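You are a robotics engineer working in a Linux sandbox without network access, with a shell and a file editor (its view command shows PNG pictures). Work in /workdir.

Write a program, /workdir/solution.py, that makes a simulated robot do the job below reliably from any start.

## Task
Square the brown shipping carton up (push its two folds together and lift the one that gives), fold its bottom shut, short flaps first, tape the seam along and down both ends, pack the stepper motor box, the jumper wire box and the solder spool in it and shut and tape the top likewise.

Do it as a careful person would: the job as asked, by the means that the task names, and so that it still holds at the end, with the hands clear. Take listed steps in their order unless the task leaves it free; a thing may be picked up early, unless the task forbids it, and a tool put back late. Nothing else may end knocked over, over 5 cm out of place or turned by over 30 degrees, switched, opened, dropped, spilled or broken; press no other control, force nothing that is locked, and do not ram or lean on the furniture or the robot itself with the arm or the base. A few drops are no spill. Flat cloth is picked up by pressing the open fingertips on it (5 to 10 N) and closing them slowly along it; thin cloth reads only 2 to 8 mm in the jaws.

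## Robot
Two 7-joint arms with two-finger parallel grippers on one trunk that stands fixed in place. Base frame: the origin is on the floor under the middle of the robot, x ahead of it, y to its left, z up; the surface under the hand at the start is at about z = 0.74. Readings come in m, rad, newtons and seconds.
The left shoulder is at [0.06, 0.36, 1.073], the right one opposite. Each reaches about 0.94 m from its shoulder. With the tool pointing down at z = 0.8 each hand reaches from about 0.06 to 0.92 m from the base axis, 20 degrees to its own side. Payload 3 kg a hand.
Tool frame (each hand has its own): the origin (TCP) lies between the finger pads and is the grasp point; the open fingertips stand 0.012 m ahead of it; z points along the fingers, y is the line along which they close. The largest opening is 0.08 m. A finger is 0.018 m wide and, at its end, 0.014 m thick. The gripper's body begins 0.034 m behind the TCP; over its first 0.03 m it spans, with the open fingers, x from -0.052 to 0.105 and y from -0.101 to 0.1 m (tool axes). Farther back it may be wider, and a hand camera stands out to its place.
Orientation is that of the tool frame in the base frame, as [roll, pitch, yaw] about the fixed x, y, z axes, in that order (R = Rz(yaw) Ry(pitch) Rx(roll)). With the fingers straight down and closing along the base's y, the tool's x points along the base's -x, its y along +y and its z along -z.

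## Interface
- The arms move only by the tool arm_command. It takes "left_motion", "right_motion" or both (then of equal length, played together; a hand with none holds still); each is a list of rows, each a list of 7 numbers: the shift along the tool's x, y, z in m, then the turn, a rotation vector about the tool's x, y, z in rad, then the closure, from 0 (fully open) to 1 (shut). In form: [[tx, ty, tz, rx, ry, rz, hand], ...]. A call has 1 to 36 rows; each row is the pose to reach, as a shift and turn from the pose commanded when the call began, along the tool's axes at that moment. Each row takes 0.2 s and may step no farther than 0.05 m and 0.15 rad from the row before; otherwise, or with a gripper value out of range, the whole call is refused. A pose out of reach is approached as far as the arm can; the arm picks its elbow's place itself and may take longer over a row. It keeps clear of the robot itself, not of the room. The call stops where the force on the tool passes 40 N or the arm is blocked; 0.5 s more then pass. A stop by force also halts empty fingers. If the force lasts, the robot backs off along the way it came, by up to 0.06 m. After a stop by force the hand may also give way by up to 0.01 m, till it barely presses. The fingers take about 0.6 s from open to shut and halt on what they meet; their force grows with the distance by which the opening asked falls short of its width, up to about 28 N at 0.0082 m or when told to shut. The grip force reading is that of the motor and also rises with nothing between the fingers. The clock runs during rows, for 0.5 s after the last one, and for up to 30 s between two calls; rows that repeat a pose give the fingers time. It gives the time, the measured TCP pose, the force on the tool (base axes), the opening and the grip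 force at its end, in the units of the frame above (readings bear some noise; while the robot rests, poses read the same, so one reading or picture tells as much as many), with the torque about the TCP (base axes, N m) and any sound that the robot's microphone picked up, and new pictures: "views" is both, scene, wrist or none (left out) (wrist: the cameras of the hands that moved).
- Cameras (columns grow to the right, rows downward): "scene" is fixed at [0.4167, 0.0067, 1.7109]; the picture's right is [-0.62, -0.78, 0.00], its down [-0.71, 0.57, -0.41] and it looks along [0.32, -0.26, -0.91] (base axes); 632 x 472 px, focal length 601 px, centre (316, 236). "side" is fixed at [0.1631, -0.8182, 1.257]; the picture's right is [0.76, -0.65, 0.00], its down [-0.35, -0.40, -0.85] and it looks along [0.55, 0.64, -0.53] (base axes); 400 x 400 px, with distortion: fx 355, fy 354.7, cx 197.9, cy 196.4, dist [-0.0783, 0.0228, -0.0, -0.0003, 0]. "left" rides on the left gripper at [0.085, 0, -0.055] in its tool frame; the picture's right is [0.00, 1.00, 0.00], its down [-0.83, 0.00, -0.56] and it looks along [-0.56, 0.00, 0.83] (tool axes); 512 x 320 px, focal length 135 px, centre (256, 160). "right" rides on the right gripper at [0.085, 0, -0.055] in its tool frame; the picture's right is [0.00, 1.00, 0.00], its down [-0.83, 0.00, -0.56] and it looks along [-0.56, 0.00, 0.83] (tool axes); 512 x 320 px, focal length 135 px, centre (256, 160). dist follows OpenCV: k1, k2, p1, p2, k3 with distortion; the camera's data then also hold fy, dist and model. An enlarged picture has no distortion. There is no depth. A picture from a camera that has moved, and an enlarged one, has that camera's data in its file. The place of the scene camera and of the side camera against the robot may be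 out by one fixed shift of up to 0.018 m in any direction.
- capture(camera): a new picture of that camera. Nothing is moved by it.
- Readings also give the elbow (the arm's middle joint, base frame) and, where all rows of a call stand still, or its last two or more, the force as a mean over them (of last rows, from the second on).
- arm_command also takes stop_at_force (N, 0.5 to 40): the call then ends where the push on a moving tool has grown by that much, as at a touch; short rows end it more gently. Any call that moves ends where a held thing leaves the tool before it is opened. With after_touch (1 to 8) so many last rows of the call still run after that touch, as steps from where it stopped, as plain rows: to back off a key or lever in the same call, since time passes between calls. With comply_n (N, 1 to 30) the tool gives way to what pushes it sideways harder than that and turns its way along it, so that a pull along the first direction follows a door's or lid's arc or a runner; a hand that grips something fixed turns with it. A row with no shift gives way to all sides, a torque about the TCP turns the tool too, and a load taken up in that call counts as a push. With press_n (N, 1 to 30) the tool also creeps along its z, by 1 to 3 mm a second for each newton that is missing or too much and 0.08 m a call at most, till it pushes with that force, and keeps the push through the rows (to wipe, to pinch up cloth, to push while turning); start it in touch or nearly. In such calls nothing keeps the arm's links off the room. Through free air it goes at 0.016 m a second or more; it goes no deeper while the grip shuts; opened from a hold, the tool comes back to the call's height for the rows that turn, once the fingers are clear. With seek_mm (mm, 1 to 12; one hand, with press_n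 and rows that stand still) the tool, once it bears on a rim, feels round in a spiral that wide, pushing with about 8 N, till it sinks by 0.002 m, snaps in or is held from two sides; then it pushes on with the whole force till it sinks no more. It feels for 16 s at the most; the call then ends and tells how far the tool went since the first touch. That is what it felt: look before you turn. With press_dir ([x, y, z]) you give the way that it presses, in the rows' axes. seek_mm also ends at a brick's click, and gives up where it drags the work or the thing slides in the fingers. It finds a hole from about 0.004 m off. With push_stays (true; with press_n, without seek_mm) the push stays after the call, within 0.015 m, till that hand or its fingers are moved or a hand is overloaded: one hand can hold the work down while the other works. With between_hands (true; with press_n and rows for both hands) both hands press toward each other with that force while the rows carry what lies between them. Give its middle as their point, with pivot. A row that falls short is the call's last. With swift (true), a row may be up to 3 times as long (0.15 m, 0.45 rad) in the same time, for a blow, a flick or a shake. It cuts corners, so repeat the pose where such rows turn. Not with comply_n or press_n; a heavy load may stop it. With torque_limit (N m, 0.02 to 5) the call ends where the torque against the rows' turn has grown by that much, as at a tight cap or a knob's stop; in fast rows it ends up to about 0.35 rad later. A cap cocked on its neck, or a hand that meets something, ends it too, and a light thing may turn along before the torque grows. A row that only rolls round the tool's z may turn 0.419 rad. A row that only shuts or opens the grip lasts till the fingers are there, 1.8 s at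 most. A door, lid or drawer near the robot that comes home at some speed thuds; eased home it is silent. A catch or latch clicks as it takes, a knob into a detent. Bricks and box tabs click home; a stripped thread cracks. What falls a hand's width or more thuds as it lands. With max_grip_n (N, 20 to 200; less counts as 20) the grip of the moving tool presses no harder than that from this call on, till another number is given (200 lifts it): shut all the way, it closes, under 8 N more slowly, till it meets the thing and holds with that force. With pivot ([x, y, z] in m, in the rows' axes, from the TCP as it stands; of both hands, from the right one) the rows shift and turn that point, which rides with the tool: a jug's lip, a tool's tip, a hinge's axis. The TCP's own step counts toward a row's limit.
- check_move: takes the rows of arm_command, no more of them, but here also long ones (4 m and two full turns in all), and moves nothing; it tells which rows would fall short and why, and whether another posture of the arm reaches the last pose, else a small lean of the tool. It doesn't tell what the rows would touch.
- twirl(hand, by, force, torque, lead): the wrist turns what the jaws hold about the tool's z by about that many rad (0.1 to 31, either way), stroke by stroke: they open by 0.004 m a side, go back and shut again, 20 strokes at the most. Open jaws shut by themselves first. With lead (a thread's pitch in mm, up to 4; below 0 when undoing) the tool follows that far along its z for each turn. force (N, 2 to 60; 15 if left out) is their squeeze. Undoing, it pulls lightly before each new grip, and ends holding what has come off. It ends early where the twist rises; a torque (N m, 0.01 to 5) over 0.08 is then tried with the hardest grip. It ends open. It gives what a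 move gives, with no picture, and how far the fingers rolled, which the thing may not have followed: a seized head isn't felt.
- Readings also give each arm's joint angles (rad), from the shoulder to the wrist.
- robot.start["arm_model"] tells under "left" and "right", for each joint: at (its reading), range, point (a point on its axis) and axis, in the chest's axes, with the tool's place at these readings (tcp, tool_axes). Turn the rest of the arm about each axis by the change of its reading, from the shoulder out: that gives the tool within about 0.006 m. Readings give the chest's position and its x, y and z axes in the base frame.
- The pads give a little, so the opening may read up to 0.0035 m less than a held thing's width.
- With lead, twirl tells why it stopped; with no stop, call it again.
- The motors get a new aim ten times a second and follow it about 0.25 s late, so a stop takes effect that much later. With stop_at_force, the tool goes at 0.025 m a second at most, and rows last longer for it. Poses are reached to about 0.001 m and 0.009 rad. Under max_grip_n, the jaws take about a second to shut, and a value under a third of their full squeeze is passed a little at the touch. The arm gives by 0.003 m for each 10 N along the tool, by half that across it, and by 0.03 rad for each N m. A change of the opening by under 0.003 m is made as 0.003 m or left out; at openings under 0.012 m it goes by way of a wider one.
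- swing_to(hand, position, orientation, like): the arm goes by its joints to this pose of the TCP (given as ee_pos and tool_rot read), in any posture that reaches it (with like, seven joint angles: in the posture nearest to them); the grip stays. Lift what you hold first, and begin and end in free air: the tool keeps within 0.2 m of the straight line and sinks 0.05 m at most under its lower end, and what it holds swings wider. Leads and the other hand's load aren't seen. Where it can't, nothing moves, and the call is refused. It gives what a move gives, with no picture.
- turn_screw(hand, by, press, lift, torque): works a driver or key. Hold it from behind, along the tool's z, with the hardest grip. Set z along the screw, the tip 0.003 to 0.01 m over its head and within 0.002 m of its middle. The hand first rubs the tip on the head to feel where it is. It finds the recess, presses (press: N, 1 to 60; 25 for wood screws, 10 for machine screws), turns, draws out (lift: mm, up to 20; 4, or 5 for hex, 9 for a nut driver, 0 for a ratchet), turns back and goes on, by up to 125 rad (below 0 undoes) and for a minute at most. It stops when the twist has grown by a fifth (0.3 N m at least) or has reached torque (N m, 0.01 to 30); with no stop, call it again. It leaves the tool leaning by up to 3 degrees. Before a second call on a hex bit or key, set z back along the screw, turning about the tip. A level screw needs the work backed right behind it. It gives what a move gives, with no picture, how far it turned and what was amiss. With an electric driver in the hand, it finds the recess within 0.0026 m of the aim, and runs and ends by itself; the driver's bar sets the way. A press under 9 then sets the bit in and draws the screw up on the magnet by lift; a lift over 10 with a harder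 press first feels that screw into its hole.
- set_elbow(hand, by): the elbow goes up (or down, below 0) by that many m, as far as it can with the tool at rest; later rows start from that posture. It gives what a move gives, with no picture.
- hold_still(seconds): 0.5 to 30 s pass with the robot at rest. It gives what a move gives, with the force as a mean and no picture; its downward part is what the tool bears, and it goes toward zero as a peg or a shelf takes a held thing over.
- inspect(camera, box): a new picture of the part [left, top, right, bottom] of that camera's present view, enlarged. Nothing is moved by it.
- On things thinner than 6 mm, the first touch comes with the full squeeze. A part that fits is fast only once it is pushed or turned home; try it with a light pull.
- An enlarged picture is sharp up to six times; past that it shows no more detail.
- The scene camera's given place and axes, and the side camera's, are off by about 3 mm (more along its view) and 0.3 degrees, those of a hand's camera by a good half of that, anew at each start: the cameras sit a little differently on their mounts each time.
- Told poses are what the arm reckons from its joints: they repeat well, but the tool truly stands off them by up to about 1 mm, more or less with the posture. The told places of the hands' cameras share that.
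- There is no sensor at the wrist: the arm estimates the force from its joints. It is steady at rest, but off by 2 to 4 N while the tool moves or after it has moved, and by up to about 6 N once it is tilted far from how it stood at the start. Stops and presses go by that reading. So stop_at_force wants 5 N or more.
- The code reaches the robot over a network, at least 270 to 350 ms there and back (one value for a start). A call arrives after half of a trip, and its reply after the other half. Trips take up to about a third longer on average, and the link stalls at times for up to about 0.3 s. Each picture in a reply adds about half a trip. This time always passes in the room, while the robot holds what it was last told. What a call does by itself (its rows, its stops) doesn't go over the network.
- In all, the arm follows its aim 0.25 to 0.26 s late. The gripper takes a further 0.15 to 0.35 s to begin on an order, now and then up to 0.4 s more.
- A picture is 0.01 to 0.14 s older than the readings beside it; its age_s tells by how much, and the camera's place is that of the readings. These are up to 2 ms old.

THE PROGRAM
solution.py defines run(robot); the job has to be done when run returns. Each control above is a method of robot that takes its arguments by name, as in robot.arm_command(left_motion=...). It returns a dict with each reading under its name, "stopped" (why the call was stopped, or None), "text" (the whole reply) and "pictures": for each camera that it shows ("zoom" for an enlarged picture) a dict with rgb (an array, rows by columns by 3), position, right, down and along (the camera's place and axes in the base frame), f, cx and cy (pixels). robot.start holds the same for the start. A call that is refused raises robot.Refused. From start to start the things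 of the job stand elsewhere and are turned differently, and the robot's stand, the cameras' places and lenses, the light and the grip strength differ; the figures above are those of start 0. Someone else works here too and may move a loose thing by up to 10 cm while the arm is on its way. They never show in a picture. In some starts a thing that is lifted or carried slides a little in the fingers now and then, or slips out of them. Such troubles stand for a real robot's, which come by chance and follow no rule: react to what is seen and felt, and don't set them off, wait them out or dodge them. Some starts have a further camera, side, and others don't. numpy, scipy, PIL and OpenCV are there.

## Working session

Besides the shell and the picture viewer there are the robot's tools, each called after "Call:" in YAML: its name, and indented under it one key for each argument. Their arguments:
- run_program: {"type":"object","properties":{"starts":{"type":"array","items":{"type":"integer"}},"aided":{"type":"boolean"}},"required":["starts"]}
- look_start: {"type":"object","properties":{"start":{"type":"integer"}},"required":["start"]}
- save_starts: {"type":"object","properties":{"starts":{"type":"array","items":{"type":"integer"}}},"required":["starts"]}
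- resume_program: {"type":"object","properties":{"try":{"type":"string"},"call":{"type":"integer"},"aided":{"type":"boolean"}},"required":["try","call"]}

Start 0 reads:
time_s: 0.0
left_ee_pos: [0.5075, 0.0823, 0.9904]
left_tool_rot: [3.142, 0.0, -3.14]
left_force: [0.0, 0.0, 0.0]
left_wrist_torque: [0.0, 0.0, 0.0]
left_finger_gap: 0.0799
left_grasp_force: 0.0
left_joint angles: [0.466, 0.037, 0.091, 2.244, -0.005, 0.859, 0.56]
left_elbow: [0.14, 0.311, 1.3859]
right_ee_pos: [0.4448, -0.4277, 1.0607]
right_tool_rot: [3.141, 0.002, -3.141]
right_force: [0.0, 0.0, 0.0]
right_wrist_torque: [0.0, 0.0, 0.0]
right_finger_gap: 0.0799
right_grasp_force: 0.0
right_joint angles: [-0.182, -0.473, 0.007, 2.576, 0.003, 1.037, -0.176]
right_elbow: [-0.0089, -0.3472, 1.392]
chest position: [0.0001, 0.0, 1.0729]
chest axes: [[1.0, 0.0004, 0.0], [-0.0004, 1.0, 0.0], [0.0, 0.0, 1.0]]
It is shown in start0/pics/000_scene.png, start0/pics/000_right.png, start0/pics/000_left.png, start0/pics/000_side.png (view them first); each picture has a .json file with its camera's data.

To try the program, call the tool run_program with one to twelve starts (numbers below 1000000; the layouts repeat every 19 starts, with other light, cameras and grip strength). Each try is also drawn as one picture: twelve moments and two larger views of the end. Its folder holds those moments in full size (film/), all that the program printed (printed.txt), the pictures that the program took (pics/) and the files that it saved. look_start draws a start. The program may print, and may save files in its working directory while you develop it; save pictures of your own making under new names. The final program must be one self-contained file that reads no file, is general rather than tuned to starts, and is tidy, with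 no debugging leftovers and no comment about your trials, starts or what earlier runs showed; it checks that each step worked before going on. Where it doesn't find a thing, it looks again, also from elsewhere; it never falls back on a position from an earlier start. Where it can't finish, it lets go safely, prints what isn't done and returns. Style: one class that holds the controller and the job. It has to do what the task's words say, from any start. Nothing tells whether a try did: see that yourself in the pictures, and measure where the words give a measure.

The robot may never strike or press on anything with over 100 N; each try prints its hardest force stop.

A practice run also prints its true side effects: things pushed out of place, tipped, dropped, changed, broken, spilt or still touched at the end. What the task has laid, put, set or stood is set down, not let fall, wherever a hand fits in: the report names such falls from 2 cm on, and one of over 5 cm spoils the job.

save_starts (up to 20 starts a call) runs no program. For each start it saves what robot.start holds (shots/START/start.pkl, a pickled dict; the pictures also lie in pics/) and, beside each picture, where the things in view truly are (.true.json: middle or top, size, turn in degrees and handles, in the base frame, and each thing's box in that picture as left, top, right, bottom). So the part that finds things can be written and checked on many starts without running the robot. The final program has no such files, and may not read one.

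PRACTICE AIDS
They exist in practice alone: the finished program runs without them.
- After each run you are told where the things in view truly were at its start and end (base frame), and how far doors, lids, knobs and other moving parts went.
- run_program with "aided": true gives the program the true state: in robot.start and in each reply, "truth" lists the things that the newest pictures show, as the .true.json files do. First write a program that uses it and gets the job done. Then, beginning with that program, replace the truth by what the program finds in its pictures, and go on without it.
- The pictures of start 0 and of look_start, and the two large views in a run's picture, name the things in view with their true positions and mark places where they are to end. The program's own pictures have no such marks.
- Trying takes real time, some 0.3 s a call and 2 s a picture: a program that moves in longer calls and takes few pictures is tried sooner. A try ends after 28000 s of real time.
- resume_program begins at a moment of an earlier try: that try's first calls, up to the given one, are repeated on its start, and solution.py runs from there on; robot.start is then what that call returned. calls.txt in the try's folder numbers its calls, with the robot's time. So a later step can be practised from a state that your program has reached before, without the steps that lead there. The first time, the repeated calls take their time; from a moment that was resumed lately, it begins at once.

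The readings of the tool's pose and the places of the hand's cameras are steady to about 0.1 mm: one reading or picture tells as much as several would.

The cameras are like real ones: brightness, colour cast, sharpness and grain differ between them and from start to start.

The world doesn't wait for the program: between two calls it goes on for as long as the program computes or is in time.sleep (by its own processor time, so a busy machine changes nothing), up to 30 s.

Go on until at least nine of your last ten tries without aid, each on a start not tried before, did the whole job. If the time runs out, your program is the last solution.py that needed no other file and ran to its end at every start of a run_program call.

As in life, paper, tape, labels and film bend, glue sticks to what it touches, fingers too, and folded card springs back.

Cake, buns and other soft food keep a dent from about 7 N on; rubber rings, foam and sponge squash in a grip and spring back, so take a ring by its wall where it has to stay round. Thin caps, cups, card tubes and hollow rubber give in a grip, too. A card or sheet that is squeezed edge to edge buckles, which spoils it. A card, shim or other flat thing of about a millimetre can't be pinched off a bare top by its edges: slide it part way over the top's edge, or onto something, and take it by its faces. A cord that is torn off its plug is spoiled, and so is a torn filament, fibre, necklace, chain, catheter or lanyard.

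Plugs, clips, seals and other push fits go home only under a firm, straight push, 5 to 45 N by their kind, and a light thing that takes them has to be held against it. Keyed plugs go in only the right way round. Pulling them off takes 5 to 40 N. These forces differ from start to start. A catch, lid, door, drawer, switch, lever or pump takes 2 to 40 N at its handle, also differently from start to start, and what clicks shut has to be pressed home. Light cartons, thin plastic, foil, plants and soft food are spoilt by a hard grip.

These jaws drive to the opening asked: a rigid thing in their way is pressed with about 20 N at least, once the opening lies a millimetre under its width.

```bash
cd /workdir; ls -laR . | head -50; cat start0/pics/*.json; nproc; free -g; python3 -V
```

```text
.:
total 16
drwxr-xr-x  4 agent agent 4096 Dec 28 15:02 .
drwxr-xr-x 22 root  root  4096 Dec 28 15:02 ..
drwxr-xr-x  2 agent agent 4096 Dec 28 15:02 pics
drwxr-xr-x  3 agent agent 4096 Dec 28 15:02 start0

./pics:
total 8
drwxr-xr-x 2 agent agent 4096 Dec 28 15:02 .
drwxr-xr-x 4 agent agent 4096 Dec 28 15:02 ..

./start0:
total 12
drwxr-xr-x 3 agent agent 4096 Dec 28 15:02 .
drwxr-xr-x 4 agent agent 4096 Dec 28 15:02 ..
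drwxr-xr-x 2 agent agent 4096 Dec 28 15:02 pics

./start0/pics:
total 1144
drwxr-xr-x 2 agent agent   4096 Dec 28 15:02 .
drwxr-xr-x 3 agent agent   4096 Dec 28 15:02 ..
-rw-r--r-- 1 agent agent    193 Jan  1  1970 000_left.json
-rw-r--r-- 1 agent agent 215824 Jan  1  1970 000_left.png
-rw-r--r-- 1 agent agent    196 Jan  1  1970 000_right.json
-rw-r--r-- 1 agent agent 229047 Jan  1  1970 000_right.png
-rw-r--r-- 1 agent agent    199 Jan  1  1970 000_scene.json
-rw-r--r-- 1 agent agent 434175 Jan  1  1970 000_scene.png
-rw-r--r-- 1 agent agent    272 Jan  1  1970 000_side.json
-rw-r--r-- 1 agent agent 262780 Jan  1  1970 000_side.png
{"position": [0.4223, 0.083, 1.0448], "right": [-0.0005, 1.0, 0.0017], "down": [0.8272, -0.0005, 0.562], "along": [0.562, 0.0016, -0.8272], "f": 134.6, "cx": 256.0, "cy": 160.0, "age_s": 0.021}{"position": [0.3599, -0.4272, 1.1172], "right": [0.0007, 1.0, 0.0012], "down": [0.8262, -0.0012, 0.5634], "along": [0.5634, 0.0006, -0.8262], "f": 134.6, "cx": 256.0, "cy": 160.0, "age_s": 0.028}{"position": [0.4167, 0.0067, 1.7109], "right": [-0.6235, -0.7818, 0.0], "down": [-0.7133, 0.5689, -0.4094], "along": [0.3201, -0.2553, -0.9124], "f": 601.4, "cx": 316.0, "cy": 236.0, "age_s": 0.077}{"position": [0.1631, -0.8182, 1.257], "right": [0.756, -0.6546, 0.0], "down": [-0.349, -0.4031, -0.846], "along": [0.5538, 0.6396, -0.5332], "f": 355.0, "cx": 197.9, "cy": 196.4, "fy": 354.7, "dist": [-0.0783, 0.0228, -0.0, -0.0003, 0], "model": "radial", "age_s": 0.079}2
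               total        used        free      shared  buff/cache   available
Mem:               3           0           3           0           0           3
Swap:              0           0           0
Python 3.13.15
```

View /workdir/start0/pics/000_scene.png

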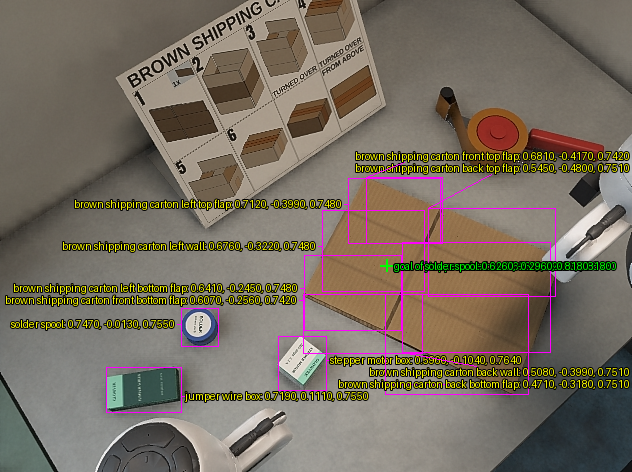

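View /workdir/start0/pics/000_right.png

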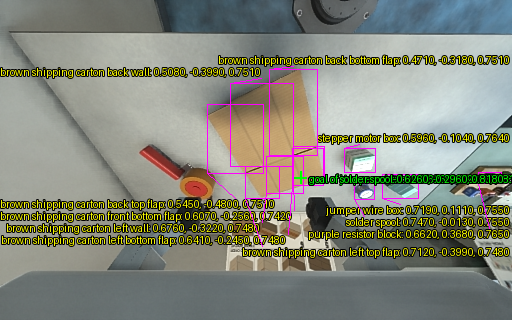

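View /workdir/start0/pics/000_left.png

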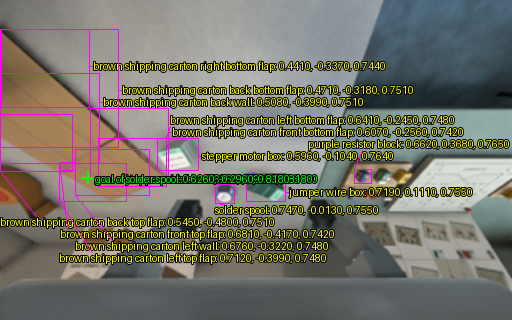

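View /workdir/start0/pics/000_side.png

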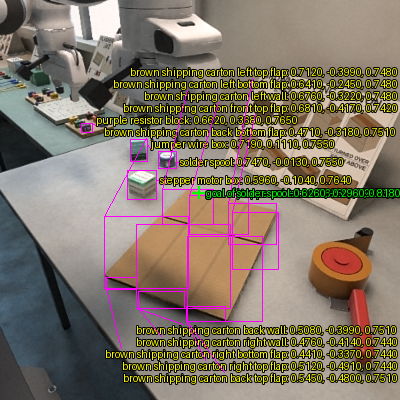

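Call:
save_starts:
  starts: [0,1,2,3,4,5,6,7,8,9,10,11,12,13,14,15,16,17,18,19]

```text
shots/0: start.pkl, pics/000_scene.true.json, pics/000_right.true.json, pics/000_left.true.json, pics/000_side.true.json
shots/1: start.pkl, pics/000_scene.true.json, pics/000_right.true.json, pics/000_left.true.json, pics/000_side.true.json
shots/2: start.pkl, pics/000_scene.true.json, pics/000_right.true.json, pics/000_left.true.json, pics/000_side.true.json
shots/3: start.pkl, pics/000_scene.true.json, pics/000_right.true.json, pics/000_left.true.json, pics/000_side.true.json
shots/4: start.pkl, pics/000_scene.true.json, pics/000_right.true.json, pics/000_left.true.json, pics/000_side.true.json
shots/5: start.pkl, pics/000_scene.true.json, pics/000_right.true.json, pics/000_left.true.json, pics/000_side.true.json
shots/6: start.pkl, pics/000_scene.true.json, pics/000_right.true.json, pics/000_left.true.json, pics/000_side.true.json
shots/7: start.pkl, pics/000_scene.true.json, pics/000_right.true.json, pics/000_left.true.json, pics/000_side.true.json
shots/8: start.pkl, pics/000_scene.true.json, pics/000_right.true.json, pics/000_left.true.json, pics/000_side.true.json
shots/9: start.pkl, pics/000_scene.true.json, pics/000_right.true.json, pics/000_left.true.json, pics/000_side.true.json
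shots/10: start.pkl, pics/000_scene.true.json, pics/000_right.true.json, pics/000_left.true.json, pics/000_side.true.json
shots/11: start.pkl, pics/000_scene.true.json, pics/000_right.true.json, pics/000_left.true.json, pics/000_side.true.json
shots/12: start.pkl, pics/000_scene.true.json, pics/000_right.true.json, pics/000_left.true.json, pics/000_side.true.json
shots/13: start.pkl, pics/000_scene.true.json, pics/000_right.true.json, pics/000_left.true.json, pics/000_side.true.json
shots/14: start.pkl, pics/000_scene.true.json, pics/000_right.true.json, pics/000_left.true.json, pics/000_side.true.json
shots/15: start.pkl, pics/000_scene.true.json, pics/000_right.true.json, pics/000_left.true.json, pics/000_side.true.json
shots/16: start.pkl, pics/000_scene.true.json, pics/000_right.true.json, pics/000_left.true.json, pics/000_side.true.json
shots/17: start.pkl, pics/000_scene.true.json, pics/000_right.true.json, pics/000_left.true.json, pics/000_side.true.json
shots/18: start.pkl, pics/000_scene.true.json, pics/000_right.true.json, pics/000_left.true.json, pics/000_side.true.json
shots/19: start.pkl, pics/000_scene.true.json, pics/000_right.true.json, pics/000_left.true.json, pics/000_side.true.json
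```

```bash
cd /workdir; ls shots/0/pics; cat shots/0/pics/000_side.true.json; echo; python3 -c "
import pickle
d=pickle.load(open('shots/0/start.pkl','rb'))
for k,v in d.items():
    if k=='pictures':
        for kk,vv in v.items(): print(kk,{a:(b if a!='rgb' else b.shape) for a,b in vv.items()})
    else: print(k,v)
"; pip list 2>/dev/null
```

```text
000_left.json
000_left.png
000_left.true.json
000_right.json
000_right.png
000_right.true.json
000_scene.json
000_scene.png
000_scene.true.json
000_side.json
000_side.png
000_side.true.json
{"time_s": 0.0, "things": [{"name": "stepper motor box", "centre": [0.596, -0.104, 0.764], "size": [0.056, 0.05, 0.048], "yaw": 104.0, "tilt": 0, "foot_top_z": [0.74, 0.788], "box": [127, 170, 156, 199]}, {"name": "brown shipping carton inside", "top": [0.626, -0.296, 0.818], "size": [0.208, 0.138], "yaw": -155.0}, {"name": "jumper wire box", "centre": [0.719, 0.111, 0.755], "size": [0.048, 0.105, 0.03], "yaw": -30.0, "tilt": 0, "foot_top_z": [0.74, 0.77], "box": [130, 139, 147, 161]}, {"name": "solder spool", "centre": [0.747, -0.013, 0.755], "size": [0.054, 0.054, 0.03], "yaw": 143.0, "tilt": 0, "foot_top_z": [0.74, 0.77], "box": [158, 151, 176, 168]}, {"name": "brown shipping carton back wall", "centre": [0.508, -0.399, 0.751], "moves": "turns", "axis": [-0.42, 0.91, 0.0], "pivot": [0.408, -0.445, 0.749], "now": 178.0, "shut_open": [90.0, 0.0], "box": [136, 224, 230, 308]}, {"name": "brown shipping carton right wall", "centre": [0.476, -0.414, 0.744], "moves": "turns", "axis": [-0.42, 0.91, 0.0], "pivot": [0.544, -0.382, 0.743], "now": 2.0, "shut_open": [90.0, 0.0], "box": [138, 291, 184, 308]}, {"name": "brown shipping carton right bottom flap", "centre": [0.441, -0.337, 0.744], "handles": [[0.45, -0.3, 0.744]], "moves": "turns",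 "axis": [0.91, 0.42, -0.03], "pivot": [0.457, -0.371, 0.744], "now": -0.0, "shut_open": [90.0, 0.0], "box": [106, 277, 136, 289]}, {"name": "brown shipping carton right top flap", "centre": [0.512, -0.491, 0.744], "handles": [[0.524, -0.518, 0.744]], "moves": "turns", "axis": [-0.91, -0.42, 0.03], "pivot": [0.496, -0.456, 0.744], "now": -0.0, "shut_open": [90.0, 0.0], "box": [186, 306, 225, 321]}, {"name": "brown shipping carton back bottom flap", "centre": [0.471, -0.318, 0.751], "handles": [[0.426, -0.306, 0.751]], "moves": "turns", "axis": [-0.91, -0.42, 0.0], "pivot": [0.487, -0.353, 0.751], "now": 0.0, "shut_open": [90.0, 0.0], "box": [104, 216, 188, 288]}, {"name": "brown shipping carton back top flap", "centre": [0.545, -0.48, 0.751], "handles": [[0.558, -0.507, 0.751]], "moves": "turns", "axis": [0.91, 0.42, 0.0], "pivot": [0.529, -0.445, 0.751], "now": 0.0, "shut_open": [90.0, 0.0], "box": [187, 236, 262, 321]}, {"name": "purple resistor block", "centre": [0.662, 0.368, 0.765], "size": [0.018, 0.032, 0.041], "yaw": -90.0, "tilt": 0, "foot_top_z": [0.745, 0.786], "box": [81, 123, 92, 132]}, {"name": "brown shipping carton front bottom flap", "centre": [0.607, -0.256, 0.742], "handles": [[0.627, -0.214, 0.742]], "moves": "turns", "axis": [0.91, 0.42, 0.0], "pivot": [0.623, -0.29, 0.742], "now": 0.0, "shut_open": [90.0, 0.0]}, {"name": "brown shipping carton front top flap", "centre": [0.681, -0.417, 0.742], "handles": [[0.694, -0.444, 0.742]], "moves": "turns", "axis": [-0.91, -0.42, 0.0], "pivot": [0.665, -0.382, 0.742], "now": 0.0, "shut_open": [90.0, 0.0], "box": [232, 212, 278, 269]}, {"name": "brown shipping carton left wall", "centre": [0.676, -0.322, 0.748], "moves": "turns", "axis": [-0.42, 0.91, 0.0], "pivot": [0.608, -0.353, 0.749], "now": 2.0, "shut_open":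 [90.0, 0.0], "box": [189, 195, 248, 234]}, {"name": "brown shipping carton left bottom flap", "centre": [0.641, -0.245, 0.748], "handles": [[0.606, -0.228, 0.749]], "moves": "turns", "axis": [-0.91, -0.42, 0.03], "pivot": [0.657, -0.279, 0.748], "now": 0.0, "shut_open": [90.0, 0.0], "box": [162, 189, 213, 224]}, {"name": "brown shipping carton left top flap", "centre": [0.712, -0.399, 0.748], "handles": [[0.724, -0.426, 0.748]], "moves": "turns", "axis": [0.91, 0.42, -0.03], "pivot": [0.696, -0.364, 0.748], "now": 0.0, "shut_open": [90.0, 0.0], "box": [228, 203, 276, 244]}]}
stopped None
text time_s: 0.0
left_ee_pos: [0.5075, 0.0823, 0.9904]
left_tool_rot: [3.142, 0.0, -3.14]
left_force: [0.0, 0.0, 0.0]
left_wrist_torque: [0.0, 0.0, 0.0]
left_finger_gap: 0.0799
left_grasp_force: 0.0
left_joint angles: [0.466, 0.037, 0.091, 2.244, -0.005, 0.859, 0.56]
left_elbow: [0.14, 0.311, 1.3859]
right_ee_pos: [0.4448, -0.4277, 1.0607]
right_tool_rot: [3.141, 0.002, -3.141]
right_force: [0.0, 0.0, 0.0]
right_wrist_torque: [0.0, 0.0, 0.0]
right_finger_gap: 0.0799
right_grasp_force: 0.0
right_joint angles: [-0.182, -0.473, 0.007, 2.576, 0.003, 1.037, -0.176]
right_elbow: [-0.0089, -0.3472, 1.392]
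chest position: [0.0001, 0.0, 1.0729]
chest axes: [[1.0, 0.0004, 0.0], [-0.0004, 1.0, 0.0], [0.0, 0.0, 1.0]]
time_s 0.0
left_ee_pos [0.5075, 0.0823, 0.9904]
left_tool_rot [3.142, 0.0, -3.14]
left_force [0.0, 0.0, 0.0]
left_wrist_torque [0.0, 0.0, 0.0]
left_finger_gap 0.0799
left_grasp_force 0.0
left_joint angles [0.466, 0.037, 0.091, 2.244, -0.005, 0.859, 0.56]
left_elbow [0.14, 0.311, 1.3859]
right_ee_pos [0.4448, -0.4277, 1.0607]
right_tool_rot [3.141, 0.002, -3.141]
right_force [0.0, 0.0, 0.0]
right_wrist_torque [0.0, 0.0, 0.0]
right_finger_gap 0.0799
right_grasp_force 0.0
right_joint angles [-0.182, -0.473, 0.007, 2.576, 0.003, 1.037, -0.176]
right_elbow [-0.0089, -0.3472, 1.392]
chest position [0.0001, 0.0, 1.0729]
chest axes [[1.0, 0.0004, 0.0], [-0.0004, 1.0, 0.0], [0.0, 0.0, 1.0]]
scene {'position': array([0.4167, 0.0067, 1.7109]), 'right': array([-0.6235, -0.7818,  0.    ]), 'down': array([-0.7133,  0.5689, -0.4094]), 'along': array([ 0.3201, -0.2553, -0.9124]), 'f': 601.4, 'cx': 316.0, 'cy': 236.0, 'age_s': 0.077, 'rgb': (472, 632, 3)}
right {'position': array([ 0.3599, -0.4272,  1.1172]), 'right': array([7.0e-04, 1.0e+00, 1.2e-03]), 'down': array([ 0.8262, -0.0012,  0.5634]), 'along': array([ 5.634e-01,  6.000e-04, -8.262e-01]), 'f': 134.6, 'cx': 256.0, 'cy': 160.0, 'age_s': 0.028, 'rgb': (320, 512, 3)}
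left {'position': array([0.4223, 0.083 , 1.0448]), 'right': array([-5.0e-04,  1.0e+00,  1.7e-03]), 'down': array([ 8.272e-01, -5.000e-04,  5.620e-01]), 'along': array([ 0.562 ,  0.0016, -0.8272]), 'f': 134.6, 'cx': 256.0, 'cy': 160.0, 'age_s': 0.021, 'rgb': (320, 512, 3)}
side {'position': array([ 0.1631, -0.8182,  1.257 ]), 'right': array([ 0.756 , -0.6546,  0.    ]), 'down': array([-0.349 , -0.4031, -0.846 ]), 'along': array([ 0.5538,  0.6396, -0.5332]), 'f': 355.0, 'cx': 197.9, 'cy': 196.4, 'fy': 354.7, 'dist': array([-0.0783,  0.0228, -0.    , -0.0003,  0.    ]), 'model': 'radial', 'age_s': 0.079, 'rgb': (400, 400, 3)}
arm_model {'left': {'at': [0.466, 0.03718, 0.09023, 2.24519, -0.00454, 0.85957, 0.55955], 'range': [[-2.86234, 2.86234], [-1.72788, 1.72788], [-2.86234, 2.86234], [0.10472, 3.03687], [-2.86234, 2.86234], [-0.57596, 3.12414], [-3.64774, 2.07694]], 'point': [[0.06, 0.36, 0.0], [0.06, 0.36, 0.0], [0.0705, 0.3547, 0.3158], [0.1405, 0.3112, 0.3127], [0.433, 0.1287, 0.1245], [0.433, 0.1287, 0.1245], [0.5076, 0.0821, 0.0174]], 'axis': [[0.0, 0.0, -1.0], [0.4492, 0.8934, 0.0], [-0.0333, 0.0167, -0.9993], [0.5278, 0.8493, -0.0034], [-0.6421, 0.4016, 0.653], [0.5303, 0.8478, 0.0], [0.0002, -0.0002, 1.0]], 'slides': [False, False, False, False, False, False, False], 'tcp': [0.5075, 0.0821, -0.0826], 'tool_axes': [[-1.0, -0.0005, 0.0002], [-0.0005, 1.0, 0.0002], [-0.0002, 0.0002, -1.0]]}, 'right': {'at': [-0.18151, -0.47229, 0.00663, 2.57663, 0.00349, 1.0362, -0.17663], 'range': [[-2.86234, 2.86234], [-1.72788, 1.72788], [-2.86234, 2.86234], [0.10472, 3.03687], [-2.86234, 2.86234], [-0.57596, 3.12414], [-3.64774, 2.07694]], 'point': [[0.06, -0.36, 0.0], [0.06, -0.36, 0.0], [-0.0814, -0.3341, 0.2814], [-0.009, -0.3468, 0.3189], [0.3578, -0.4122, 0.1947], [0.3578, -0.4122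, 0.1947], [0.4445, -0.4278, 0.0878]], 'axis': [[0.0, 0.0, 1.0], [0.1805, 0.9836, 0.0], [-0.4475, 0.0821, 0.8905], [0.1747, 0.9846, -0.003], [0.8475, -0.1519, -0.5085], [0.1764, 0.9843, -0.0001], [0.0011, -0.0003, -1.0]], 'slides': [False, False, False, False, False, False, False], 'tcp': [0.4446, -0.4278, -0.0122], 'tool_axes': [[-1.0, 0.0007, -0.0011], [0.0007, 1.0, -0.0003], [0.0011, -0.0003, -1.0]]}}
```

```bash
cd /workdir; mkdir -p tmp; python3 -c "
from PIL import Image
for g in range(4):
    W=Image.new('RGB',(632*3,472*2))
    for i in range(6):
        s=g*6+i
        if s<20: W.paste(Image.open(f'shots/{s}/pics/000_scene.png'),((i%3)*632,(i//3)*472))
    W.save(f'tmp/g{g}.png')
"
```

```text
(no output)
```

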